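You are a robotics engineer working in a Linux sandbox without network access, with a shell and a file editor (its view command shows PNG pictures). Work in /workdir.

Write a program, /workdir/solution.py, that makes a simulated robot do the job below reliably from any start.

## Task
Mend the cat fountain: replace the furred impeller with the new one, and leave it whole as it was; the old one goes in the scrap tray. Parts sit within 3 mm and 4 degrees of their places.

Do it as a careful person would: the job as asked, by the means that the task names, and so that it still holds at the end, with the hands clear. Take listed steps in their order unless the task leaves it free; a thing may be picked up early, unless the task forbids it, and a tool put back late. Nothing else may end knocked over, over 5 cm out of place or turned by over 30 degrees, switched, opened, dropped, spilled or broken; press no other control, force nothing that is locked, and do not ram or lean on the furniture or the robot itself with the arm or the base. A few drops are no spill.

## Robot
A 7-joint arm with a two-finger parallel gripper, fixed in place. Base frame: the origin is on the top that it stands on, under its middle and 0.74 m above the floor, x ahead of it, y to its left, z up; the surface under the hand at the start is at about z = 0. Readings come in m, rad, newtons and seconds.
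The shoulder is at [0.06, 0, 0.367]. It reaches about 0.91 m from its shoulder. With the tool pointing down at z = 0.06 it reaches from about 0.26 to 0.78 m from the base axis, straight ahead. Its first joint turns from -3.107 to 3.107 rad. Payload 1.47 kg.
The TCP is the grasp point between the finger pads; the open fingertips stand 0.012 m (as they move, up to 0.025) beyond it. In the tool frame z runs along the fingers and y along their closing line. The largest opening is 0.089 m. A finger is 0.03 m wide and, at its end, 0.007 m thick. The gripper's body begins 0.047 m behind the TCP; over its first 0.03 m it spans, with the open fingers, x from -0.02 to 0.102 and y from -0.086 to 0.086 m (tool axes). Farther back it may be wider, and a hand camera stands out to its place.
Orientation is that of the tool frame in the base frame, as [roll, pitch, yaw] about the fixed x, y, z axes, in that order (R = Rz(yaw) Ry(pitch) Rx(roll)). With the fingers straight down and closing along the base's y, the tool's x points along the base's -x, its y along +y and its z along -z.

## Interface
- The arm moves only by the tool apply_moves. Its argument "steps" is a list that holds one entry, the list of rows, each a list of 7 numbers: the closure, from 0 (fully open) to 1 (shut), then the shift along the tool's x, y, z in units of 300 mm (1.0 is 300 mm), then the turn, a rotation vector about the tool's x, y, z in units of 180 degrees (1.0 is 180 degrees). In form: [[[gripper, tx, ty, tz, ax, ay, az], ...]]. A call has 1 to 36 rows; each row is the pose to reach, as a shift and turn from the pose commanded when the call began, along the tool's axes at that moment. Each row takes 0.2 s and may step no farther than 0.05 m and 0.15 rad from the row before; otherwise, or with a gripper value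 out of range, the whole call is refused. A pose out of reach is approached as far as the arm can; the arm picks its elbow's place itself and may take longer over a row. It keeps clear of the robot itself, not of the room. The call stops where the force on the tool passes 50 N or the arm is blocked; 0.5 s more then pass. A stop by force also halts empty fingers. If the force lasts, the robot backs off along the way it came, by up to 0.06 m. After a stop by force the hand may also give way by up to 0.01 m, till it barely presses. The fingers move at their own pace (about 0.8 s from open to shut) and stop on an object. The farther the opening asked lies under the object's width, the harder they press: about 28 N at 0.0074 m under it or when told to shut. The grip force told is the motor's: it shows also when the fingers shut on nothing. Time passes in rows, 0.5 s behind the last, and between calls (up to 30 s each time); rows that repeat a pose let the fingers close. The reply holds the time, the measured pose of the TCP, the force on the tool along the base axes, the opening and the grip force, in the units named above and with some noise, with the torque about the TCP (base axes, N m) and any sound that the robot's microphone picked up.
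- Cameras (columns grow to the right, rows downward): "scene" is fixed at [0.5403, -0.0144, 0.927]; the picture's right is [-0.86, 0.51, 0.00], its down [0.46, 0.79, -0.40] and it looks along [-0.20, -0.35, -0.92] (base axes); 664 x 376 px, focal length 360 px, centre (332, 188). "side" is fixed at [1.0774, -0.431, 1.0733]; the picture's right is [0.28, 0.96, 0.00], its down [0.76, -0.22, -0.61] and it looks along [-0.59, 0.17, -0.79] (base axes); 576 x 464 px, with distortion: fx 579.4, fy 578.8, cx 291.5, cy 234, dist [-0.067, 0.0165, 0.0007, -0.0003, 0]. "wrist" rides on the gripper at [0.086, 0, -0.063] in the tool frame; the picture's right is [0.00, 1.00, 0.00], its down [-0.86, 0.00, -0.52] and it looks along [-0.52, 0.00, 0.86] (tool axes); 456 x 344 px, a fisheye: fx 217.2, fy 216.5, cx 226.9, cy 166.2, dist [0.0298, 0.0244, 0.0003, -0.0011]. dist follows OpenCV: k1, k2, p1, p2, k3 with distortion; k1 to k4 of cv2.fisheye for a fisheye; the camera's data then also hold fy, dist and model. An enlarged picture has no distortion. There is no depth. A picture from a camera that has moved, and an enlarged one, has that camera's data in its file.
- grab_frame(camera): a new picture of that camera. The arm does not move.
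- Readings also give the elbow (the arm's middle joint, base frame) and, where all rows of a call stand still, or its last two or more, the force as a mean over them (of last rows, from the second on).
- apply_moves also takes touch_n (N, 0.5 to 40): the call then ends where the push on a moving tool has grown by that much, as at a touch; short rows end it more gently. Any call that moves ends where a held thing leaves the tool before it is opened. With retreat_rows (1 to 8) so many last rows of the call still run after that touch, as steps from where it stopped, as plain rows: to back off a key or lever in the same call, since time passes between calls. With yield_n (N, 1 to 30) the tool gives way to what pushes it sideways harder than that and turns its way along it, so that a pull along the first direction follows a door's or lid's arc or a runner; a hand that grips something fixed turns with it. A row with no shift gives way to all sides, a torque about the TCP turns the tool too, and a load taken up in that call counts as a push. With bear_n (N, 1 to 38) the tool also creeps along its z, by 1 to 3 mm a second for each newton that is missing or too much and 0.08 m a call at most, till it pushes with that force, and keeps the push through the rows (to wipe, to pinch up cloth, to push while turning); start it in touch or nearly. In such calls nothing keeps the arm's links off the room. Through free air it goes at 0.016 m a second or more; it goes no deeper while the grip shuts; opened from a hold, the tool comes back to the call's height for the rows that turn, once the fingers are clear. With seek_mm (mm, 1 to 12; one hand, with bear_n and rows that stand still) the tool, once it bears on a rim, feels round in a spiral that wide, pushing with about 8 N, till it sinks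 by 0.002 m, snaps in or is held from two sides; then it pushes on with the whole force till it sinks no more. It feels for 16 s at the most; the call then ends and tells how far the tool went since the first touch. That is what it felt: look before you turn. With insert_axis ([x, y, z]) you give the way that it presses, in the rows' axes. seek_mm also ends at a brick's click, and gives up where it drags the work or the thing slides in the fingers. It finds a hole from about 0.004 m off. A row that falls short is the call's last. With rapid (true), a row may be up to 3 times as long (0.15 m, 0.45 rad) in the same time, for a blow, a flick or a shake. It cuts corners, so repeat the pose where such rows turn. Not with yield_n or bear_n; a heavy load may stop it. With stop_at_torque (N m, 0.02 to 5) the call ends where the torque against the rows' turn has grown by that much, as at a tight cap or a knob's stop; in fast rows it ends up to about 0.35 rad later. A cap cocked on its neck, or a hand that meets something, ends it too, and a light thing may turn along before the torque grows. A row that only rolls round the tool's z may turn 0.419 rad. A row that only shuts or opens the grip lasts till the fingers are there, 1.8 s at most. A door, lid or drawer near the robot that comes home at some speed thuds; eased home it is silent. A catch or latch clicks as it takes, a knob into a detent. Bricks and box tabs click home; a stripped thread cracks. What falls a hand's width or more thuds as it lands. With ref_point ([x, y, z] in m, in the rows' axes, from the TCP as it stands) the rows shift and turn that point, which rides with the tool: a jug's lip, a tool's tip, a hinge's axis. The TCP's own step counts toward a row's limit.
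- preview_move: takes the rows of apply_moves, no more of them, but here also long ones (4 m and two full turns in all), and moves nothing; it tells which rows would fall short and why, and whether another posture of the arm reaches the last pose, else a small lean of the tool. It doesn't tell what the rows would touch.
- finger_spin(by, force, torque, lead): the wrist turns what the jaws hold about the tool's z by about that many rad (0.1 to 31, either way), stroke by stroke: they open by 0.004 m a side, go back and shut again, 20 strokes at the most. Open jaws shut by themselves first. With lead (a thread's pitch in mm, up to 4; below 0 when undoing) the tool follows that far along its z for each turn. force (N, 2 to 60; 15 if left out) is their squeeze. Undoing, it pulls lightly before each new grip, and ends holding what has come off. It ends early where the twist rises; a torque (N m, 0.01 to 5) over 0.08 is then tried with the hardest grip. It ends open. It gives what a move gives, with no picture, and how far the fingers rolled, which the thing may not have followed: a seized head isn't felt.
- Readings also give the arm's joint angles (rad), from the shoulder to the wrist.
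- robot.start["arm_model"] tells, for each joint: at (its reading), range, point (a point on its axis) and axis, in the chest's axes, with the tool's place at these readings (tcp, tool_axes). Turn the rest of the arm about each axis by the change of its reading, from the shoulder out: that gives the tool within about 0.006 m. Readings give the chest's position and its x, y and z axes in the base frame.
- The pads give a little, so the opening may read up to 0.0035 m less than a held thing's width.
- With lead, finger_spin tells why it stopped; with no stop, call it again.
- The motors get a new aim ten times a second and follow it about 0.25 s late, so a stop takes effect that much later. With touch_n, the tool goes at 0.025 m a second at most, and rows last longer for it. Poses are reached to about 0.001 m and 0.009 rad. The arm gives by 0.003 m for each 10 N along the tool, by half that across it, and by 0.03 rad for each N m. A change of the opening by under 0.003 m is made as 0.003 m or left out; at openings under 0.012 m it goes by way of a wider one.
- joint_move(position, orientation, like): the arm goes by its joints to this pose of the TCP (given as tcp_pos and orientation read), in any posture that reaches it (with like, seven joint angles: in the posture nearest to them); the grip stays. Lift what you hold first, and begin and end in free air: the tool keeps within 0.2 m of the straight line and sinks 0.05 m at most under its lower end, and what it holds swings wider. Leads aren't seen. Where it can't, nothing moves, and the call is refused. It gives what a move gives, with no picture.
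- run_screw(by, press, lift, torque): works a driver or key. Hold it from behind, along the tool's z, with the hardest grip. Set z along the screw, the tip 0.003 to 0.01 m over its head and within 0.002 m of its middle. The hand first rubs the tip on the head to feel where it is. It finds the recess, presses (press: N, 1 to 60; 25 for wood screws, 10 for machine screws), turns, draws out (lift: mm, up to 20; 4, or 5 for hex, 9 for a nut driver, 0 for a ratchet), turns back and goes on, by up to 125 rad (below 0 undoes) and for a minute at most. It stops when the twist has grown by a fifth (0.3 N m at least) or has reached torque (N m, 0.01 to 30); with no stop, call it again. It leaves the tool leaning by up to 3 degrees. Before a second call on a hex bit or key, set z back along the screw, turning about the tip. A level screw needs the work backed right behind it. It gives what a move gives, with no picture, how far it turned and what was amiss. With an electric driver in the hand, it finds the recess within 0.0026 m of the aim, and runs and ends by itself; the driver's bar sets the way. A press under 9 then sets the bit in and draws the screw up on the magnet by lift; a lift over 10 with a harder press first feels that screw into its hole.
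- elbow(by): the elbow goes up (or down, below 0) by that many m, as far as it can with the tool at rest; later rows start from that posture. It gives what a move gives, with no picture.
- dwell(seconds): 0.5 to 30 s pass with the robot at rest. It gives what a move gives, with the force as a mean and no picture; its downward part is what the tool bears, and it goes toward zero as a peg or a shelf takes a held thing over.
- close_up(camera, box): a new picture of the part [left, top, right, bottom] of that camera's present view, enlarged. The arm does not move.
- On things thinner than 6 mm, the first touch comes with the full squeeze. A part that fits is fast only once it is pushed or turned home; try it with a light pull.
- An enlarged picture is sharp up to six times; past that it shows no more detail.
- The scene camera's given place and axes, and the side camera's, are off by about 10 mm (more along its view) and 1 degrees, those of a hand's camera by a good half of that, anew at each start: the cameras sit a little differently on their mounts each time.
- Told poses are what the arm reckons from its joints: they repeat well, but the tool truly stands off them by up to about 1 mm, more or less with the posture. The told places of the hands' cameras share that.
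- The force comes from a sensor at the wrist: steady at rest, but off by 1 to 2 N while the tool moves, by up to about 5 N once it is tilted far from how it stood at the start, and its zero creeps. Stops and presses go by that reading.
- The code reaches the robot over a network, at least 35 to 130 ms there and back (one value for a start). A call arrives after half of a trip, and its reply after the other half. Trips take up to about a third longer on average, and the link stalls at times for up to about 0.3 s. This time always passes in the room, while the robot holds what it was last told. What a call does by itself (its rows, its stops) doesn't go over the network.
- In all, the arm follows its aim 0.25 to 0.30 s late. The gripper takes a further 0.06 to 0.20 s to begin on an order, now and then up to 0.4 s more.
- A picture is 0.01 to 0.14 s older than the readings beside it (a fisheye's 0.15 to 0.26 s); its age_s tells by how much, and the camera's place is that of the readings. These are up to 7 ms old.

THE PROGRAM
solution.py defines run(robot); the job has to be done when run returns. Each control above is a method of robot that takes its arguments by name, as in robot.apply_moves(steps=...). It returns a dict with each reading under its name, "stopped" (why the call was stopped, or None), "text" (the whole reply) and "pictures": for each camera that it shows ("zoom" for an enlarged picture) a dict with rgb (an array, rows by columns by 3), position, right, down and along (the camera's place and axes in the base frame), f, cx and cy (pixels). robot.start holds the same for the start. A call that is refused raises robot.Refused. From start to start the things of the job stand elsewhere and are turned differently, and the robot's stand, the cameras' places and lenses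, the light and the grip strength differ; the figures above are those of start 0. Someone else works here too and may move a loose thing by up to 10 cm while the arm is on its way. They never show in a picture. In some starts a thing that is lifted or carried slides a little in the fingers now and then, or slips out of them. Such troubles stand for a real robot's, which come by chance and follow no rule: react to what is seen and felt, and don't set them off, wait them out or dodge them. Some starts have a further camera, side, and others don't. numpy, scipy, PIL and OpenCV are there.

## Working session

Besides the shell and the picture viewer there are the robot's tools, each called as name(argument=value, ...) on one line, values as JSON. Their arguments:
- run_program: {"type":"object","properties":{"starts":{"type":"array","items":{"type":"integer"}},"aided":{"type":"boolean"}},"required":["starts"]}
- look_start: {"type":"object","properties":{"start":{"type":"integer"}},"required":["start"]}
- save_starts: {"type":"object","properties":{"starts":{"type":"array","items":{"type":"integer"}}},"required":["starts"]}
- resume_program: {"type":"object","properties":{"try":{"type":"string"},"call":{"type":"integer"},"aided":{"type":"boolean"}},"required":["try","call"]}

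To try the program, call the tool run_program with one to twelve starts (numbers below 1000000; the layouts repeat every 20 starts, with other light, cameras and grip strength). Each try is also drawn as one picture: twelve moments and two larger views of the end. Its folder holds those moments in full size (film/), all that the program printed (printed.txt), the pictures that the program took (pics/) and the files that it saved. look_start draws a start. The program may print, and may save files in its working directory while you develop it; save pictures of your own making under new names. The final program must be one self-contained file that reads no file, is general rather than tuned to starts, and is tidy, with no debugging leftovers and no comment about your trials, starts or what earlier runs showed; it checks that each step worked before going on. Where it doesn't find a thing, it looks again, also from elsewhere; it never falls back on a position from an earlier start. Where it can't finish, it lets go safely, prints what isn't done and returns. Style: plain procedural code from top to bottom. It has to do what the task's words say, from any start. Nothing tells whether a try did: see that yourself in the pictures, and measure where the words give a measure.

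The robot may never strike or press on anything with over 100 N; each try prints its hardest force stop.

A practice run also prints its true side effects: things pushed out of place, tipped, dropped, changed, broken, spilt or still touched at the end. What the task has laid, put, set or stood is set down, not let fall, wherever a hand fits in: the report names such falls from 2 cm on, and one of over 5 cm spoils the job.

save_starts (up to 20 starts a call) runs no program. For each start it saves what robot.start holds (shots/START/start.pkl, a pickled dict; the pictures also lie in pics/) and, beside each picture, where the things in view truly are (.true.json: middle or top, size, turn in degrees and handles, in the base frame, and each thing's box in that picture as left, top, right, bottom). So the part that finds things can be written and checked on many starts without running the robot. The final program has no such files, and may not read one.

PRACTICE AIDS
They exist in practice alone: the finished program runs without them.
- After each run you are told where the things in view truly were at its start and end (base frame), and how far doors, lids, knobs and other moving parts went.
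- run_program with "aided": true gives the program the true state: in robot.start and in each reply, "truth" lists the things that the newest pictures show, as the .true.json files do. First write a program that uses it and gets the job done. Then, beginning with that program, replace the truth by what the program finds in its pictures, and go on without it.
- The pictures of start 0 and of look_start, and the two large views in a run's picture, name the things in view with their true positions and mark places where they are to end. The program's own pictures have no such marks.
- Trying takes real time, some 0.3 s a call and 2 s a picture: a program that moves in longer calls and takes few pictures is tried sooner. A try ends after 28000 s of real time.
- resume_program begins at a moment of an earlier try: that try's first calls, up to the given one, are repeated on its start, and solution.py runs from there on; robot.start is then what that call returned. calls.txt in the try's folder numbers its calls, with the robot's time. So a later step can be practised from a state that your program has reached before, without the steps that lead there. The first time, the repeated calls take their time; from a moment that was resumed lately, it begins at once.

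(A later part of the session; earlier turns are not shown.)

```bash
cd /workdir && ls && ls runs && wc -l src/* && cat src/a_head.py src/b_move.py
```

```text
e.py
info.txt
lib0.py
mont.py
ortho.py
pics
rep.sh
runs
shots
solution.py
src
start0
truth.py
v1.png
v2.png
001_start0
003_start0
004_start4
005_start4
006_start4
007_start0
007_start10
007_start7
008_start10
009_start10
010_start21
010_start26
010_start27
010_start34
   70 src/a_head.py
  211 src/b_move.py
  101 src/c_aided.py
  167 src/d_job_aided.py
   28 src/z_debug.py
  577 total
"""Mend the cat fountain: take it apart, swap the impeller, put it together again."""
import cv2
import numpy as np
from scipy import ndimage, optimize
from scipy.spatial.transform import Rotation

# The parts, in metres. seat: height of the foot in the whole fountain; width: where the fingers
# take it; tip: height of the fingertips over the foot; fold: its turning symmetry.
PARTS = {
    'spout': dict(seat=0.092, height=0.031, radius=0.0235, width=0.0465, tip=0.008, fold=9),
    'dish': dict(seat=0.066, height=0.026, radius=0.090, width=0.049, tip=0.0125, fold=18),
    'filter': dict(seat=0.053, height=0.022, radius=0.066, width=0.039, tip=0.0105, fold=6),
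    'carrier': dict(seat=0.050, height=0.030, radius=0.081, width=0.027, tip=0.010, fold=24),
    'cover': dict(seat=0.019, height=0.089, radius=0.026, width=0.016, tip=0.042, fold=36),
    'old impeller': dict(seat=0.014, height=0.027, radius=0.011, width=0.022, tip=0.015, fold=6),
    'new impeller': dict(seat=0.014, height=0.027, radius=0.011, width=0.022, tip=0.015, fold=6),
}
BASIN_RADIUS, BASIN_HEIGHT = 0.088, 0.072
RISER_TOP, PUMP_TOP = 0.108, 0.026
TRAY_INSIDE, TRAY_FLOOR, TRAY_HEIGHT = (0.100, 0.070), 0.004, 0.022

OPENING = 0.0887
SHOULDER = np.array([0.06, 0.0, 0.367])
UP = np.array([0.0, 0.0, 1.0])
CELL = 0.01
GRID_LOW = np.array([-0.8, -1.0, 0.0])
GRID_SHAPE = (180, 200, 30)

arm = {}      # the robot, its commanded pose and grip, and its last reply
world = {}    # what is known of the bench: obstacles, the basin, the tray
where = {}    # part name -> (foot position, rotation), for the parts that are not in the hand


class Stuck(Exception):
    """A step cannot be finished."""


# ---------------------------------------------------------------- geometry

def rot(vector):
    return Rotation.from_rotvec(vector).as_matrix()


def rot_z(angle):
    return rot([0.0, 0.0, angle])


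def wrap(angle, period=2 * np.pi):
    return (angle + period / 2) % period - period / 2


def heading(R):
    return np.arctan2(R[1, 0], R[0, 0])


def bearing(p):
    """Direction of a place as seen from the arm's first joint."""
    return np.arctan2(p[1] - SHOULDER[1], p[0] - SHOULDER[0])


def tool_down(yaw, lean=0.0):
    """Fingers down, camera towards yaw; lean swings the fingertips to the camera's side."""
    return rot_z(yaw) @ rot([0.0, -lean, 0.0]) @ np.diag([1.0, -1.0, -1.0])


def fingertip(width):
    """How far the fingertips stand beyond the TCP at this opening."""
    return np.sqrt(0.055 ** 2 - (width / 2 - 0.0089) ** 2) - 0.030


# ---------------------------------------------------------------- moving

def measured():
    reply = arm['reply']
    return np.array(reply['tcp_pos']), Rotation.from_euler('xyz', reply['orientation']).as_matrix()


def force():
    reply = arm['reply']
    return np.array(reply.get('mean force', reply['ft_force']))


def follow(poses, **options):
    """Run through tool poses, one a row. False if the arm stopped or fell short."""
    for first in range(0, len(poses), 36):
        chunk = poses[first:first + 36]
        p0, R0 = arm['p'], arm['R']
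        closure = np.clip(1 - arm['width'] / OPENING, 0, 1)
        rows = [[closure, *(R0.T @ (p - p0) / 0.3), *(Rotation.from_matrix(R0.T @ R).as_rotvec() / np.pi)]
                for p, R in chunk]
        reply = arm['reply'] = arm['robot'].apply_moves(steps=[np.array(rows).tolist()], **options)
        arm['heard'] += ' '.join(line for line in reply['text'].split('\n') if line.startswith('heard'))
        arm['p'], arm['R'] = chunk[-1]
        log(reply)  #DEBUG
        if reply['stopped'] or 'out of reach' in reply['text']:
            arm['p'], arm['R'] = measured()
            return False
    return True


def catch_up():
    """In free air the arm stands where it was sent, so its readings correct the record of that."""
    p, R = measured()
    arm['p'] = arm['p'] + 0.6 * (p - arm['p'])
    arm['R'] = arm['R'] @ rot(0.6 * Rotation.from_matrix(arm['R'].T @ R).as_rotvec())


def move(p, R=None, step=0.03, rest=1, **options):
    """A straight move, then some rows at rest."""
    p0, R0 = arm['p'], arm['R']
    turn = Rotation.from_matrix(R0.T @ (R0 if R is None else R)).as_rotvec()
    count = int(max(np.linalg.norm(p - p0) / step, np.linalg.norm(turn) / 0.12)) + 1
    shares = [*np.linspace(0, 1, count + 1)[1:], *[1.0] * rest]
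    return follow([(p0 + (p - p0) * s, R0 @ rot(turn * s)) for s in shares], **options)


def settle(p, R):
    """Move to a pose close by, and correct until the readings agree with it."""
    for _ in range(4):
        at, R_at = measured()
        if np.linalg.norm(p - at) < 0.0005 and Rotation.from_matrix(R_at.T @ R).magnitude() < 0.007:
            break
        arm['p'], arm['R'] = at, R_at
        move(p, R, step=0.01, rest=2)
    arm['p'], arm['R'] = measured()


def shift_up(by, **options):
    return move(arm['p'] + by * UP, **options)


def set_fingers(width):
    arm['width'] = width
    follow([(arm['p'], arm['R'])])


def swing(start, end, count):
    """Poses from one tool pose to another that keep off the arm's foot and the wrist's stops."""
    (p0, R0), (p1, R1) = start, end
    b0 = bearing(p0)
    sweep = bearing(p1) - b0
    spin = sweep + wrap(heading(R1) - bearing(p1)) - wrap(heading(R0) - b0)
    tilt = Rotation.from_matrix(R0.T @ rot_z(-spin) @ R1).as_rotvec()
    least = min(np.linalg.norm((p - SHOULDER)[:2]) for p in (p0, p1, SHOULDER + [0.3, 0, 0]))
    poses = []
    for s in np.linspace(0, 1, count + 1)[1:]:
        p = p0 + (p1 - p0) * s
        out = (p - SHOULDER) * [1, 1, 0]
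        p = p + out * max(0.0, least / np.linalg.norm(out) - 1)
        poses.append((p, rot_z(spin * s) @ R0 @ rot(tilt * s)))
    return poses


def glide(start, end):
    """swing() in as many rows as a smooth move takes."""
    fine = [start] + swing(start, end, 20)
    length = max(max(np.linalg.norm(b[0] - a[0]) / 0.035, Rotation.from_matrix(a[1].T @ b[1]).magnitude() / 0.13)
                 for a, b in zip(fine, fine[1:]))
    return swing(start, end, int(20 * length) + 1)


# ---------------------------------------------------------------- room to move

def hand_points(width):
    """Points on the outside of the hand, in tool axes."""
    half, end = width / 2, fingertip(width)
    points = []
    for side in (-1, 1):
        for x in (-0.015, 0.0, 0.015):
            points += [(x, side * (half + out), end - back)
                       for out, back in ((0, 0), (0.008, 0), (0.012, 0.025), (0.024, 0.04), (0.034, 0.06))]
            points += [(x * 1.3, side * (half + 0.042), z) for z in (-0.05, -0.08)]
        points += [(x, side * 0.018, z) for x in (0.07, 0.102) for z in (-0.047, -0.08)]
        points += [(x, side * 0.05, z) for x in (-0.038, 0.038) for z in (-0.065, -0.10, -0.14)]
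        points += [(-0.062, side * 0.022, z) for z in (-0.09, -0.13)]
    points += [(0.086, 0.0, -0.045), (0.06, 0.0, -0.085), (0.04, 0.0, -0.06), (-0.04, 0.0, -0.06)]
    points += [(0.052 * np.cos(a), 0.052 * np.sin(a), z) for a in np.arange(8) * np.pi / 4 for z in (-0.17, -0.22)]
    return np.array(points)


def part_points(name):
    """Points on the lower rim of a part, in its own axes."""
    around = np.arange(24) * np.pi / 12
    radius = PARTS[name]['radius']
    return np.array([(r * np.cos(a), r * np.sin(a), 0.0) for a in around for r in (radius, radius / 2)])


def wrist_point(p, R):
    """Where the forearm ends, for tool poses in rows."""
    z = R[..., 2]
    out = p - 0.247 * z - SHOULDER
    out = out - z * np.sum(out * z, axis=-1, keepdims=True)
    return p - 0.247 * z - 0.076 * out / np.linalg.norm(out, axis=-1, keepdims=True)


def reachable(p, R):
    span = np.linalg.norm(wrist_point(p, R) - SHOULDER, axis=-1)
    roll = wrap(np.arctan2(R[..., 1, 0], R[..., 0, 0]) - bearing(np.moveaxis(p, -1, 0)))
    return (span > 0.15) & (span < 0.639) & (np.abs(roll) < 2.6)


def awkwardness(p, R):
    """Grows as the wrist nears its stop, and as the tool lines up with the forearm (the arm wavers there)."""
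    to_wrist = wrist_point(p, R) - SHOULDER
    span = np.linalg.norm(to_wrist, axis=-1)
    bend = np.arccos(np.clip((span ** 2 + 0.3512 ** 2 - 0.2977 ** 2) / (2 * span * 0.3512), -1, 1))
    dip = np.arcsin(-to_wrist[..., 2] / span) + bend + 0.2226
    out = to_wrist * [1, 1, 0] / np.linalg.norm(to_wrist[..., :2], axis=-1, keepdims=True)
    forearm = out * np.cos(dip)[..., None] - UP * np.sin(dip)[..., None]
    kink = np.arccos(np.clip(np.sum(forearm * R[..., 2], axis=-1), -1, 1))
    roll = wrap(np.arctan2(R[..., 1, 0], R[..., 0, 0]) - bearing(np.moveaxis(p, -1, 0)))
    return 0.1 * roll ** 2 + 6 * np.maximum(0.35 - kink, 0)


def cylinder_gap(points, foot, radius, height, bore=0.0):
    r = np.linalg.norm(points[..., :2] - foot[:2], axis=-1)
    side, above = np.maximum(r - radius, bore - r if bore else -1.0), points[..., 2] - foot[2] - height
    return np.where((side > 0) & (above > 0), np.hypot(side, above), np.maximum(side, above))


def gaps(points, ignore=()):
    """Distance of points from the nearest thing on the bench."""
    cells = np.moveaxis((points - GRID_LOW) / CELL, -1, 0)
    gap = ndimage.map_coordinates(world['distance'], cells, order=1, mode='nearest')
    gap = gap + np.maximum(points[..., 2] - GRID_SHAPE[2] * CELL + CELL, 0)
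    if 'basin' not in ignore:
        gap = np.minimum(gap, cylinder_gap(points, world['basin'][0], BASIN_RADIUS + 0.002, BASIN_HEIGHT, 0.078))
    for name, (foot, _) in where.items():
        if name not in ignore:
            gap = np.minimum(gap, cylinder_gap(points, foot, PARTS[name]['radius'], PARTS[name]['height']))
    return gap


def hand_room(p, R, width, ignore=(), load=None):
    """Least distance of the hand, the forearm and a load from all else, for tool poses in rows."""
    local = hand_points(width) if load is None else np.vstack([hand_points(width), load])
    points = p[..., None, :] + np.einsum('...ij,nj->...ni', R, local)
    room = gaps(points, ignore).min(axis=-1)
    wrist = wrist_point(p, R)
    inward = (SHOULDER + 0.25 * UP - wrist)
    inward /= np.linalg.norm(inward, axis=-1, keepdims=True)
    for back in (0.0, 0.08, 0.16):
        room = np.minimum(room, gaps(wrist + back * inward, ignore) - 0.055)
    return room


def stack(poses):
    return np.array([p for p, _ in poses]), np.array([R for _, R in poses])


def travel(p, R, load=None, width=None, ignore=()):
    """Go up as far as needed, across, and down to a tool pose."""
    start = arm['p'], arm['R']
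    width = arm['width'] if width is None else width
    options = []
    for level in np.arange(min(start[0][2], p[2]), 0.46, 0.01):
        a = np.array([*start[0][:2], max(start[0][2], level)]), start[1]
        b = np.array([*p[:2], max(p[2], level)]), R
        poses = glide(a, b)
        P, Rs = stack([a] + swing(a, b, 30))
        room = hand_room(P, Rs, max(width, arm['width']), ignore, load)
        wanted = np.minimum(0.02, min(room[0], room[-1]) + 0.02 * np.sin(np.linspace(0, np.pi, len(room))) * 3)
        short = np.max(np.maximum(wanted, 0.006) - room)
        span = np.linalg.norm(wrist_point(P, Rs) - SHOULDER, axis=-1).max()
        if span < 0.646 or not options:
            options.append((max(short, 0.0), level, a, poses))
        if short <= 0:
            break
    short, _, a, poses = min(options, key=lambda option: option[:2])
    note('travel level %.3f short %.3f' % (_, short))  #DEBUG
    arm['width'] = width
    if a[0][2] > start[0][2] + 0.001 and not move(a[0], rest=0):
        return False
    if poses[-1][0][2] < p[2] + 0.001:
        arrived = follow(poses + poses[-1:] * 2)
    else:
        arrived = follow(poses) and move(p, rest=2)
    catch_up()
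    return arrived
```

```bash
cd /workdir && cat src/c_aided.py src/d_job_aided.py src/z_debug.py; cat rep.sh mont.py truth.py; nproc; free -g
```

```text
def true_pose(name):
    t = TRUTH[name]
    h = PARTS[name]['height'] if name in PARTS else BASIN_HEIGHT
    return np.array(t['centre']) - UP * h / 2, rot_z(np.radians(t['yaw']))


SHOTS = []
def store(r, tag, key, **kw):
    import pickle
    pic = dict(r['pictures'][key]); pic['rgb'] = cv2.imencode('.png', pic['rgb'])[1]
    with open('shots.pkl', 'ab') as f:
        pickle.dump(dict(tag=tag, pic=pic, truth=dict(TRUTH), seen=[TRUE_NAMES.get(t['name'], t['name']) for t in r.get('truth', [])], tool=measured(), w=arm['reply']['grip_width'], t=arm['reply']['t'], held=arm.get('held'), **kw), f)


def snap(cam='wrist', tag='', name=None):
    r = arm['robot'].grab_frame(camera=cam)
    seen = keep_truth(r)
    store(r, tag, cam, name=name)
    if name in seen and name in PARTS and PARTS[name]['radius'] < .05:
        pic = r['pictures'][cam]
        d = np.array(seen[name]['centre']) - pic['position'] - (UP * .02 if name == 'cover' else 0)
        c = np.array([pic['right'], pic['down'], pic['along']]) @ d
        th = np.arctan2(np.hypot(c[0], c[1]), c[2]); k = 217 * th * (1 + .03 * th * th) / np.hypot(c[0], c[1])
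        u, v = 226.9 + k * c[0], 166.2 + k * c[1]; h = 217 * (PARTS[name]['radius'] + (.025 if name == 'cover' else .016)) / np.linalg.norm(d)
        store(arm['robot'].close_up(camera='wrist', box=[float(max(0, u - h)), float(max(0, v - h)), float(min(456, u + h)), float(min(344, v + h))]), tag, 'zoom', name=name)
    return seen


def polar(r, a, z):
    return np.array([SHOULDER[0] + r * np.cos(a), r * np.sin(a), z])


def survey():
    keep_truth(arm['robot'].start)
    b = true_pose('basin')[0]
    p = np.array([*(SHOULDER[:2] + (b - SHOULDER)[:2] * 0.85), 0.42])
    R = tool_down(bearing(p))
    arm['reply'] = arm['robot'].joint_move(position=p.tolist(), orientation=Rotation.from_matrix(R).as_euler('xyz').tolist(), like=[float(bearing(p)), 0, 0, 1.7, 0, 1.4, 0])
    arm['p'], arm['R'] = p, R
    log(arm['reply'])
    snap('scene', 'survey'); snap('side', 'survey'); a = bearing(b)
    for r, da, lean in ((.55, -.42, .4), (.55, 0, .4), (.55, .42, .4), (.3, .8, .3), (.3, 0, .3), (.3, -.8, .3)):
        follow(glide((arm['p'], arm['R']), (polar(r, a + da, .42), tool_down(a + da, lean)))); follow([(arm['p'], arm['R'])]*2); snap(tag='survey')
    follow(glide((arm['p'], arm['R']), (b + UP * .42, tool_down(a))))
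    aided_map()
    world['basin'] = true_pose('basin')
    for name in ('spout', 'dish', 'filter', 'carrier', 'cover', 'old impeller'):
        where[name] = world['basin'][0] + UP * PARTS[name]['seat'], world['basin'][1]
    where['new impeller'] = true_pose('new impeller')
    b = world['basin'][0]
    for da, z in ((-1.5, .24), (0, .28), (1.5, .24), (0, .18)):
        travel(b + UP * z, tool_down(a + da)); snap(tag='calib')


def aided_map():
    G = np.stack(np.meshgrid(*[GRID_LOW[k] + CELL * np.arange(GRID_SHAPE[k]) for k in range(3)], indexing='ij'), -1)
    t = TRUTH['scrap tray inside']; tc = np.array(t['top']) * [1, 1, 0]; Rt = rot_z(np.radians(t['yaw']))
    if (true_pose('basin')[0] - tc) @ Rt[:, 0] < 0: Rt = Rt @ rot_z(np.pi)
    world['tray'] = tc, Rt
    L = (G - tc) @ Rt
    occ = (abs(L[..., 0]) < .057) & (abs(L[..., 1]) < .042) & (L[..., 2] < .023) & ~((abs(L[..., 0]) < .05) & (abs(L[..., 1]) < .035))
    occ |= (np.hypot(L[..., 0] - .08, L[..., 1] - .18) < .09) & (L[..., 2] < .19) & ((L[..., 2] > .06) | (np.hypot(L[..., 0] - .08, L[..., 1] - .18) < .055))
    occ |= (np.hypot(L[..., 0] + .04, L[..., 1] + .2) < .025) & (L[..., 2] < .02)
    occ |= (L[..., 1] < -.42)
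    world['bench'] = ((abs(L[..., 1] + .05) < .36) & (L[..., 0] > -.38) & (L[..., 0] < .9))[..., 0]
    tray = (abs(L[..., 0]) < .057) & (abs(L[..., 1]) < .042)
    t = TRUTH['cat fountain leaflet']; Rl = rot_z(np.radians(t['yaw'])); c = np.array(t['centre']) * [1, 1, 0]
    if Rl[:, 1] @ Rt[:, 1] < 0: Rl = Rl @ rot_z(np.pi)
    L = (G - c) @ Rl
    occ |= (abs(L[..., 0]) < .215) & (abs(L[..., 1]) < .1) & (L[..., 2] < np.minimum(.27, (.103 - L[..., 1]) * 1.96))
    occ |= (G[..., 0] > -.14) & (G[..., 0] < .15) & (G[..., 1] > -.15) & (G[..., 1] < .21) & (G[..., 2] < .105)
    occ |= np.hypot(G[..., 0] - .06, G[..., 1]) < .08
    world['distance'] = ndimage.distance_transform_edt(~occ) * CELL - CELL / 2
    world['bench'] &= ~tray[..., 0]
    world['edge'] = ndimage.distance_transform_edt(world['bench']) * CELL


def locate(name):
    seen = snap(tag='locate', name=name)
    if name not in seen: note('NOT SEEN', name); return where[name]
    return true_pose(name)


def locate_basin():
    world['basin'] = true_pose('basin')


def in_hand(name, grasp):
    seen = snap(tag='hand', name=name)
    if name not in seen: note('NOT SEEN in hand', name); return grasp
    p, R = measured()
    t = seen[name]
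    c = R.T @ (np.array(t['centre']) - p)
    exp = grasp[0] + grasp[1][:, 2] * PARTS[name]['height'] / 2
    note('INHAND', name, 'off mm', ((c - exp) * 1000).round(1), 'tilt', t['tilt'], 'yaw', round(np.degrees(wrap(np.radians(t['yaw']) - heading(R @ grasp[1]))), 1), 'w', arm['reply']['grip_width'])
    if np.linalg.norm(c - exp) > .02: 
        note('LOST', t); raise Stuck('lost')
    if np.linalg.norm(c - exp) > .0017: return grasp[0] + c - exp, grasp[1]
    return grasp


def grasp_for(name, lean):
    """Pose of the part in the tool, up to a turn about its axis."""
    part = PARTS[name]
    R = tool_down(0.0, lean)
    tcp = UP * (part['tip'] + 0.015 * abs(np.sin(lean))) - R[:, 2] * fingertip(part['width'])
    return -R.T @ tcp, R.T


def tool_for(foot, yaws, grasp):
    """Tool poses, one for each yaw of the part, that stand the held part upright at foot."""
    R = np.array([rot_z(a) for a in np.atleast_1d(yaws)]) @ grasp[1].T
    return np.asarray(foot)[..., None, :] - R @ grasp[0], R


YAWS = np.radians(np.arange(-180, 180, 10))
INSIDE = ('spout', 'dish', 'filter', 'carrier', 'cover', 'old impeller')


def pose_cost(p, R, width, ignore, rise=0.06):
    R = np.broadcast_to(R, p.shape + (3,))
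    room = np.minimum(hand_room(p, R, width, ignore), hand_room(p + UP * rise, R, width, ignore))
    ok = reachable(p, R) & reachable(p + UP * rise, R) & (room > 0.004)
    return np.where(ok, 100 * np.maximum(0.025 - room, 0) + awkwardness(p, R), np.inf)


def neighbours(name, foot):
    return [n for n, (f, _) in where.items() if n == name or np.linalg.norm((f - foot)[:2]) < 0.015]


def plan(name, feet, costs, yaws):
    """Best lean, tool yaw at the part, destination and part yaw there."""
    foot, Rp = where[name]
    width = PARTS[name]['width'] + 0.02
    best = (np.inf,)
    for lean in (0, .1, -.1, .2, -.2, .3, -.3, .4, .5):
        extra = 6 * abs(lean)
        if extra + costs.min() > best[0]: break
        g = grasp_for(name, lean)
        here = YAWS if name != 'spout' else heading(Rp) + np.radians(np.arange(10, 370, 20))
        if 'impeller' in name: here = heading(Rp) + np.radians(np.arange(0, 360, 60)); 
        if 'impeller' in name and lean > .1: here = YAWS
        p, R = tool_for(foot, here, g)
        c0 = pose_cost(p, R, width, neighbours(name, foot))
        if not np.isfinite(c0).any(): continue
        if yaws is None:
            p, R = tool_for(feet, YAWS[::2], g)
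            c1 = pose_cost(p, R, width, neighbours(name, feet[0]) if len(feet) == 1 else [name]) + costs[:, None]
            i = np.argmin(c0); j, k = np.unravel_index(np.argmin(c1), c1.shape)
            tot = c0[i] + c1[j, k] + extra
            cand = (tot, lean, here[i], feet[j], YAWS[::2][k] + heading(Rp) - here[i])
        else:
            T = (np.asarray(yaws)[None] + here[:, None] - heading(Rp))
            p, R = tool_for(feet[0], T.ravel(), g)
            c = pose_cost(p, R, width, neighbours(name, feet[0])).reshape(T.shape) + c0[:, None]
            i, k = np.unravel_index(np.argmin(c), c.shape)
            cand = (c[i, k] + extra, lean, here[i], feet[0], yaws[k])
        if cand[0] < best[0]: best = cand
    if not np.isfinite(best[0]): raise Stuck('no way to move the ' + name)
    note('plan', name, 'cost %.2f lean %.1f' % best[:2], best[3].round(3))
    arm['cost'] = best[0]
    return best[1:]


def free_spots(name, reserve=()):
    radius = PARTS[name]['radius']
    b = world['basin'][0]
    ij = np.argwhere(world['edge'] > max(radius * 0.7, 0.05))
    feet = np.c_[GRID_LOW[:2] + ij * CELL, np.zeros(len(ij))]
    feet = feet[(np.linalg.norm(feet - b, axis=1) < .5) & (np.linalg.norm((feet - SHOULDER)[:, :2], axis=1) < .8)]
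    feet = feet[np.linalg.norm(feet - b, axis=1) > BASIN_RADIUS + radius]
    room = np.min([gaps(feet + UP * z, [name]) for z in np.arange(0.0, .11, .02)], axis=0) - radius
    for f, r in reserve: room = np.minimum(room, np.linalg.norm(feet - f, axis=1) - r - radius)
    cost = 100 * np.maximum((0.025 if radius > .05 else .05) - room, 0) + 2 * np.linalg.norm(feet - b, axis=1)
    cost += 30 * np.maximum(np.linalg.norm((feet - SHOULDER)[:, :2], axis=1) - .69, 0) * .1
    keep = np.flatnonzero(room > 0.008)
    keep = keep[np.argsort(cost[keep])][:600]
    if not len(keep): raise Stuck('no room')
    return feet[keep], cost[keep]


def transfer(name, feet, costs=None, yaws=None, seat=False):
    part = PARTS[name]
    costs = np.zeros(len(feet)) if costs is None else costs
    for attempt in range(3):
        lean, yaw, dest, dest_yaw = plan(name, feet, costs, yaws)
        g = grasp_for(name, lean)
        foot, Rp = where[name]
        p, R = tool_for(foot, yaw, g); p, R = p[0], R[0]
        hover = max(part['height'] - part['tip'] + 0.02, .05)
        if foot[2] > .01 and name != 'old impeller' and np.linalg.norm((foot - world['basin'][0])[:2]) < .02: hover = max(hover, RISER_TOP + .012 - foot[2] - part['tip'])
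        travel(p + UP * hover, R, width=part['width'] + 0.02, ignore=neighbours(name, foot) if name=='old impeller' else ())
        where[name] = locate(name)
        if np.linalg.norm(where[name][0] - foot) < 0.005: break
        note('MOVED', name); locate_basin(); aided_map()
        for n in INSIDE:
            if n != name and n in where and np.linalg.norm((where[n][0] - foot)[:2]) < .01: where[n] = where[n][0] + (where[name][0] - foot) * [1, 1, 0], where[n][1]
    foot, Rp = where[name]
    p = tool_for(foot, yaw, g)[0][0]
    settle(p + UP * hover, R)
    if not move(p + UP * .002, touch_n=5): raise Stuck('touched ' + name)
    settle(p, R)
    g = R.T @ (foot - measured()[0]) * [1, 0, 1], g[1]
    set_fingers(part['width'] - 0.012)
    grasp = g[0], R.T @ Rp
    del where[name]; arm['held'] = name
    if name == 'cover' and not seat:
        for k in range(12):
            shift_up(0.001, rest=2)
            if 'pop' in arm['reply']['text']: break
        in_hand(name, grasp); locate_basin()
    b = world['basin'][0]
    free = RISER_TOP + 0.012 if 'cover' in where and where['cover'][0][2] > .01 else BASIN_HEIGHT + .012
    inside = np.linalg.norm((foot - b)[:2]) < .02
    shift_up(free - foot[2] if inside else 0.02, step=0.02)
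    grasp = in_hand(name, grasp)
    load = grasp[0] + part_points(name) @ grasp[1].T
    p, R = tool_for(dest, dest_yaw, grasp); p, R = p[0], R[0]
    over = (free - dest[2]) if seat else 0.02
    travel(p + UP * over, R, load)
    grasp = in_hand(name, grasp)
    if seat: locate_basin(); dest = np.array([*world['basin'][0][:2], dest[2]])
    p = tool_for(dest, dest_yaw, grasp)[0][0]
    settle(p + UP * over, R)
    if move(p + UP * .005, touch_n=4, step=.004 if seat else .03, rest=0): move(p - UP * 0.006, touch_n=2.5, step=.0012)
    note('SET', name, 'height over seat %.4f' % (measured()[0][2] - p[2]))
    if name == 'cover' and seat:
        for n in (8, 15, 25, 35):
            follow([(arm['p'], arm['R'])] * 6, bear_n=n); arm['p'], arm['R'] = measured()
        for k in range(12):
            shift_up(max(0.001, force()[2] * .0002), rest=2)
            if force()[2] < -2.5: break
        shift_up(-0.001)
    set_fingers(part['width'] + 0.016)
    where[name] = dest, rot_z(dest_yaw)
    shift_up(max(part['height'] - part['tip'] + 0.015, (RISER_TOP + .012 - dest[2] - part['tip']) if seat else 0))
    move(arm['p'], rest=1); arm['held'] = None; snap(tag='done', name=name)
    note('DONE', name, TRUTH[name]['centre'], TRUTH[name]['yaw'], TRUTH[name]['tilt'], 'wanted', dest.round(3))


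def run(robot):
    arm.update(robot=robot, reply=robot.start, width=OPENING, heard='')
    arm['p'], arm['R'] = measured()
    try:
        survey()
        yaw0 = heading(world['basin'][1])
        res = []; spots = {}
        for name in ('dish', 'carrier', 'filter'):
            try:
                spot = plan(name, *free_spots(name, res), None)[2]
                if name == 'dish' or arm['cost'] < 1.6: res.append((spot, PARTS[name]['radius'])); spots[name] = spot
            except Stuck: pass
        note('SPOTS', list(spots))
        transfer('spout', *free_spots('spout', res))
        transfer('dish', spots['dish'][None])
        if 'filter' not in spots and 'carrier' in spots: spots['filter'] = spots.pop('carrier')
        transfer('filter', spots.get('filter', where['dish'][0] + UP * .026)[None])
        transfer('carrier', spots.get('carrier', where['filter'][0] + UP * .022 if 'filter' not in spots else where['dish'][0] + UP * .026)[None])
        transfer('cover', *free_spots('cover'))
        tc, Rt = world['tray']
        feet = np.array([tc + Rt @ [x, y, TRAY_FLOOR] for x in np.linspace(-.03, .03, 7) for y in (-.012, 0, .012)])
        transfer('old impeller', feet, 20 * np.linalg.norm(feet - tc, axis=1))
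        for name in ('new impeller', 'cover', 'carrier', 'filter', 'dish', 'spout'):
            yaws = yaw0 + (np.arange(6) * np.pi / 3 if name == 'new impeller' else np.zeros(1))
            transfer(name, (world['basin'][0] + UP * PARTS[name]['seat'])[None], None, yaws, seat=True)
        shift_up(.1); snap(); snap('scene')
    except Stuck as e:
        print('STUCK', e); snap(); snap('scene'); snap('side')
def dbg(*a):
    with open('log.txt','a') as f: print(*a,file=f)


def note(*a):
    dbg('[%.1f]' % arm['reply']['t'], *a)


def log(r):
    extra = [l for l in r['text'].split('\n') if l.split(':')[0] not in ('t','tcp_pos','orientation','ft_force','wrist_torque','grip_width','finger_force','joint angles','elbow','chest position','chest axes','mean force') and not l.startswith(('joints allow','stopped in'))]
    dbg('   .', r['t'], r['tcp_pos'], 'F', r.get('mean force', r['ft_force']), 'w', r['grip_width'], r['finger_force'], 'q', np.round(r['joint angles'], 1).tolist(), (r['stopped'] or '')[:90], *extra)


TRUE_NAMES = {'flower spout': 'spout', 'drinking dish': 'dish', 'carbon filter': 'filter', 'filter carrier': 'carrier', 'pump cover': 'cover', 'furred impeller': 'old impeller', 'new impeller': 'new impeller', 'fountain basin': 'basin'}
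TRUTH = {}


def keep_truth(r):
    seen = {}
    for t in r.get('truth', []):
        name = TRUE_NAMES.get(t['name'], t['name'])
        c = np.array(t.get('centre', t.get('top')))
        if name in TRUTH and name != arm.get('held'):
            o = TRUTH[name]; c0 = np.array(o.get('centre', o.get('top')))
            if np.linalg.norm(c - c0) > 0.0025 or abs(wrap(t['yaw'] - o['yaw'], 360)) > 2 or t.get('tilt', 0) != o.get('tilt', 0):
                dbg('   CHANGED', arm['reply']['t'], name, c0.tolist(), o['yaw'], '->', c.tolist(), t['yaw'], t.get('tilt'))
        TRUTH[name] = seen[name] = t
    return seen
#!/bin/bash
# brief report of aided runs
for d in "$@"; do echo "== $d"; grep -E "CHANGED|MOVED|LOST|NOT SEEN|SPOTS|heard|out of reach|stops so far" $d/log.txt | sed -E 's/ q \[[^]]*\]//' | cut -c1-170 | head -12
python3 - $d <<'P'
import sys,re
for l in open(sys.argv[1]+'/log.txt'):
    m=re.search(r'INHAND (.*) off mm \[(.*)\] tilt (\S+) yaw (\S+)',l)
    if m and (max(abs(float(v)) for v in m[2].split())>1.6 or float(m[3])>1 or abs(float(m[4]))>1.5): print(l.strip())
    m=re.search(r'over seat (\S+)',l)
    if m and abs(float(m[1]))>.0015: print(l.strip())
    m=re.search(r'plan (.*) cost (\S+) lean (\S+)',l)
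    if m and float(m[2])>2: print(l.strip())
P
done
import sys,cv2,numpy as np
def mont(files,out,cols=3,h=456,labels=None):
    ims=[]
    for k,f in enumerate(files):
        a=cv2.imread(f) if isinstance(f,str) else f
        a=cv2.resize(a,(int(a.shape[1]*h/a.shape[0]),h),interpolation=cv2.INTER_CUBIC if h>a.shape[0] else cv2.INTER_AREA)
        lab=labels[k] if labels else (f.split('/')[-1][:-4] if isinstance(f,str) else str(k))
        cv2.putText(a,lab,(3,14),0,.5,(0,0,255),1); ims.append(a)
    rows=[np.hstack(ims[k:k+cols]) for k in range(0,len(ims),cols)]
    W=max(r.shape[1] for r in rows)
    cv2.imwrite(out,np.vstack([np.pad(r,((0,0),(0,W-r.shape[1]),(0,0))) for r in rows]))
if __name__=='__main__':
    mont(sys.argv[4:],sys.argv[1],int(sys.argv[2]),int(sys.argv[3]))
import json,os,pickle,numpy as np
def truth(i):
    T={}
    for c in ('scene','side','wrist'):
        f=f'/workdir/shots/{i}/pics/000_{c}.true.json'
        if os.path.exists(f):
            for t in json.load(open(f))['things']: T[t['name']]=t
    return T
def start(i): return pickle.load(open(f'/workdir/shots/{i}/start.pkl','rb'))
2
               total        used        free      shared  buff/cache   available
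Mem:               3           0           3           0           0           3
Swap:              0           0           0
```

```bash
cd /workdir && ls runs/010_start21 runs/010_start21/film; tail -32 runs/010_start21/log.txt | sed -E 's/ q \[[^]]*\]//' | cut -c1-200; echo; tail -22 runs/010_start26/log.txt | sed -E 's/ q \[[^]]*\]//' | cut -c1-200; echo; tail -14 runs/010_start27/log.txt | cut -c1-260
```

```text
runs/010_start21:
calls.txt
film
film.png
log.txt
pics
printed.txt
shots.pkl
solution.py

runs/010_start21/film:
00_0s.png
01_21s.png
02_49s.png
03_72s.png
04_96s.png
05_122s.png
06_163s.png
07_203s.png
08_255s.png
09_316s.png
10_394s.png
11_449s.png
   . 415.8 [0.4585, -0.3523, 0.1558] F [-0.5, -0.26, -1.08] w 0.05 27.3 
[415.8] INHAND dish off mm [-0.   0.8  0.5] tilt 1 yaw 0.0 w 0.05
   . 417.0 [0.4574, -0.3526, 0.1555] F [-0.58, -0.19, -0.82] w 0.05 27.8 
   . 418.2 [0.4576, -0.3535, 0.1553] F [-0.48, 0.17, -0.86] w 0.05 27.8 
   . 419.3 [0.4584, -0.3525, 0.1549] F [-0.37, 0.0, -0.82] w 0.05 27.9 
   . 420.5 [0.4583, -0.3524, 0.1556] F [-0.35, 0.0, -0.96] w 0.05 28.3 
   . 423.7 [0.4575, -0.353, 0.106] F [-0.2, -0.4, -0.7] w 0.05 27.9 
   . 425.5 [0.4578, -0.353, 0.102] F [-0.4, -0.1, 0.6] w 0.05 28.2 stopped in row 6: the force on the tool changed by as much as was asked; the commanded pos
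[425.5] SET dish height over seat 0.0007
   . 426.7 [0.4578, -0.3531, 0.102] F [-0.22, 0.03, 0.2] w 0.0655 0.0 
   . 427.8 [0.4577, -0.3524, 0.1435] F [-0.2, -0.2, -0.2] w 0.0655 0.0 
   . 428.8 [0.4577, -0.3526, 0.1435] F [-0.25, -0.28, -0.07] w 0.0655 0.1 
   CHANGED 428.8 dish [0.458, -0.353, 0.133] 130.0 -> [0.457, -0.354, 0.079] 130.0 0
[428.8] DONE dish [0.457, -0.354, 0.079] 130.0 0 wanted [ 0.458 -0.353  0.066]
[428.8] plan spout cost 0.12 lean 0.0 [ 0.458 -0.353  0.092]
[428.8] travel level 0.151 short 0.000
   . 429.6 [0.4573, -0.3527, 0.1514] F [-0.7, -0.3, 0.0] w 0.0655 0.0 
   . 433.0 [0.5596, -0.2196, 0.1506] F [-0.4, 0.5, 0.0] w 0.0655 0.0 
   . 434.5 [0.5591, -0.2199, 0.0807] F [-0.36, -0.28, -0.03] w 0.0655 0.0 
   . 435.8 [0.5609, -0.221, 0.0821] F [-0.53, -0.14, 0.17] w 0.0655 0.1 
   . 437.0 [0.5599, -0.2212, 0.0811] F [-0.42, 0.15, 0.14] w 0.0655 0.1 
   . 438.2 [0.5596, -0.2213, 0.0821] F [-0.4, 0.02, -0.1] w 0.0655 0.0 
   . 439.3 [0.5594, -0.2201, 0.0808] F [-0.35, -0.06, 0.01] w 0.0655 0.0 
   . 442.0 [0.5614, -0.2216, 0.0339] F [-0.5, 0.2, 0.3] w 0.0655 0.2 
   . 443.1 [0.5598, -0.221, 0.0322] F [-0.42, 0.02, 0.37] w 0.0651 0.1 
   . 444.3 [0.5598, -0.2208, 0.0308] F [-0.49, -0.02, 0.3] w 0.0655 0.1 
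   . 445.5 [0.5599, -0.221, 0.0321] F [-0.45, 0.0, 0.04] w 0.0655 0.1 
   . 446.6 [0.56, -0.2211, 0.032] F [-0.44, -0.03, 0.08] w 0.0655 0.1 
   . 447.8 [0.5599, -0.221, 0.032] F [-0.39, -0.04, -0.02] w 0.0344 0.0 
   . 449.0 [0.56, -0.2209, 0.0519] F [-0.8, -0.1, -0.2] w 0.0344 0.2 
[449.0] INHAND spout off mm [ -9.2 -62.4  16.8] tilt 65 yaw 10.9 w 0.0344
[449.0] LOST {'name': 'flower spout', 'centre': [0.513, -0.179, 0.019], 'size': [0.047, 0.047, 0.031], 'yaw': -139.0, 'tilt': 65, 'foot_top_z': [-0.013, 0.051]}

[341.1] plan filter cost 0.08 lean 0.0 [ 0.439 -0.314  0.053]
[341.1] travel level 0.154 short 0.000
   . 342.4 [0.4393, -0.3144, 0.1543] F [0.4, 0.0, -0.6] w 0.0587 0.1 
   . 344.2 [0.5087, -0.1396, 0.1544] F [0.3, -0.5, -0.2] w 0.0587 0.1 
   . 345.8 [0.509, -0.1404, 0.0849] F [0.4, -0.33, -0.56] w 0.0587 0.0 
   . 347.0 [0.5099, -0.1403, 0.085] F [0.17, -0.23, -0.39] w 0.0587 0.3 
   . 348.2 [0.5103, -0.1392, 0.084] F [0.28, -0.09, -0.41] w 0.0587 0.1 
   . 349.4 [0.5102, -0.1404, 0.0849] F [0.28, 0.01, -0.3] w 0.0587 0.0 
   . 350.6 [0.5102, -0.1396, 0.0843] F [0.15, -0.23, -0.17] w 0.0587 0.1 
   . 353.3 [0.51, -0.1398, 0.0361] F [0.3, 0.2, -0.3] w 0.0587 0.0 
   . 354.4 [0.5099, -0.1408, 0.0352] F [0.33, -0.01, -0.42] w 0.0587 0.1 
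   . 355.6 [0.5099, -0.1397, 0.0342] F [0.21, -0.01, -0.41] w 0.0587 0.1 
   . 356.8 [0.5096, -0.1397, 0.0341] F [0.32, -0.24, -0.21] w 0.0587 0.1 
   . 358.0 [0.511, -0.1402, 0.0351] F [0.32, -0.14, -0.22] w 0.0587 0.1 
   . 359.1 [0.511, -0.1401, 0.0351] F [0.37, -0.06, -0.08] w 0.0396 28.4 
   . 360.1 [0.5098, -0.1401, 0.0544] F [0.3, 0.0, -0.6] w 0.0396 28.0 
[360.1] INHAND filter off mm [0.3 0.1 0.3] tilt 0 yaw 0.1 w 0.0396
[360.1] travel level 0.165 short 0.000
   . 361.8 [0.5104, -0.1396, 0.1649] F [0.2, -0.3, -0.7] w 0.0396 27.9 
   . 363.4 [0.4393, -0.3153, 0.1654] F [0.2, -0.6, 0.1] w 0.0268 0.0 stopped in row 6: the held thing left the tool; the commanded pose is now the measured one
[363.4] INHAND filter off mm [-31.  -98.5  70.4] tilt 47 yaw 8.0 w 0.0268
[363.4] LOST {'name': 'carbon filter', 'centre': [0.48, -0.22, 0.071], 'size': [0.132, 0.132, 0.022], 'yaw': 155.0, 'tilt': 47, 'foot_top_z': [0.013, 0.129]}

   . 233.6 [0.1992, 0.1567, 0.0518] F [0.22, -0.22, 0.5] w 0.0381 0.1 q [-0.1, 0.6, 0.3, 2.5, -2.7, -0.3, 0.5] 
   . 234.6 [0.1993, 0.1564, 0.0785] F [0.7, -0.1, 0.3] w 0.0381 0.1 q [-0.1, 0.5, 0.3, 2.6, -2.7, -0.4, 0.5] 
   . 235.6 [0.1994, 0.1564, 0.0784] F [0.77, -0.25, 0.25] w 0.0381 0.2 q [-0.1, 0.5, 0.3, 2.6, -2.7, -0.4, 0.5] 
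   CHANGED 235.6 old impeller [0.191, 0.163, 0.033] 5.0 -> [0.191, 0.163, 0.018] 4.0 0
[235.6] DONE old impeller [0.191, 0.163, 0.018] 4.0 0 wanted [0.191 0.163 0.004]
[235.6] plan new impeller cost 3.26 lean 0.4 [0.362 0.381 0.014]
[235.6] travel level 0.139 short 0.000
   . 236.8 [0.1997, 0.1562, 0.1386] F [0.9, -0.2, -0.2] w 0.042 0.0 q [-0.0, 0.2, 0.3, 2.6, -2.7, -0.6, 0.6] 
   . 240.4 [0.3648, 0.5709, 0.1392] F [0.6, 0.2, -0.6] w 0.042 0.1 q [1.0, 1.3, -0.2, 0.5, -2.6, -1.1, 2.2]  out of reach, approached as far as the arm can: row 14 (row 14: the arm is stretched; short by 0.028 m and 0.035 rad)
   . 241.3 [0.3651, 0.5711, 0.1395] F [0.6, 0.0, 0.0] w 0.042 0.1 q [1.0, 1.3, -0.2, 0.5, -2.6, -1.1, 2.2]  out of reach, approached as far as the arm can: row 1 (row 1: the arm is stretched; short by 0.009 m and 0.017 rad)
   . 242.1 [0.3661, 0.5717, 0.1384] F [0.7, -0.2, -0.1] w 0.042 0.1 q [1.0, 1.3, -0.2, 0.4, -2.6, -1.1, 2.2]  out of reach, approached as far as the arm can: row 1 (row 1: the arm is stretched; short by 0.008 m and 0.017 rad)
   . 242.9 [0.3669, 0.572, 0.1375] F [0.8, -0.3, 0.3] w 0.042 0.1 q [1.0, 1.4, -0.2, 0.4, -2.6, -1.1, 2.2]  out of reach, approached as far as the arm can: row 1 (row 1: the arm is stretched; short by 0.009 m and 0.017 rad)
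   . 243.8 [0.3664, 0.5729, 0.1376] F [0.5, -0.2, 0.0] w 0.042 0.0 q [1.0, 1.4, -0.2, 0.4, -2.6, -1.1, 2.2]  out of reach, approached as far as the arm can: row 1 (row 1: the arm is stretched; short by 0.009 m and 0.017 rad)
   . 244.6 [0.3672, 0.5734, 0.1376] F [0.5, -0.1, 0.1] w 0.042 0.0 q [1.0, 1.4, -0.2, 0.4, -2.6, -1.1, 2.2]  out of reach, approached as far as the arm can: row 1 (row 1: the arm is stretched; short by 0.025 m and 0.0 rad)
```

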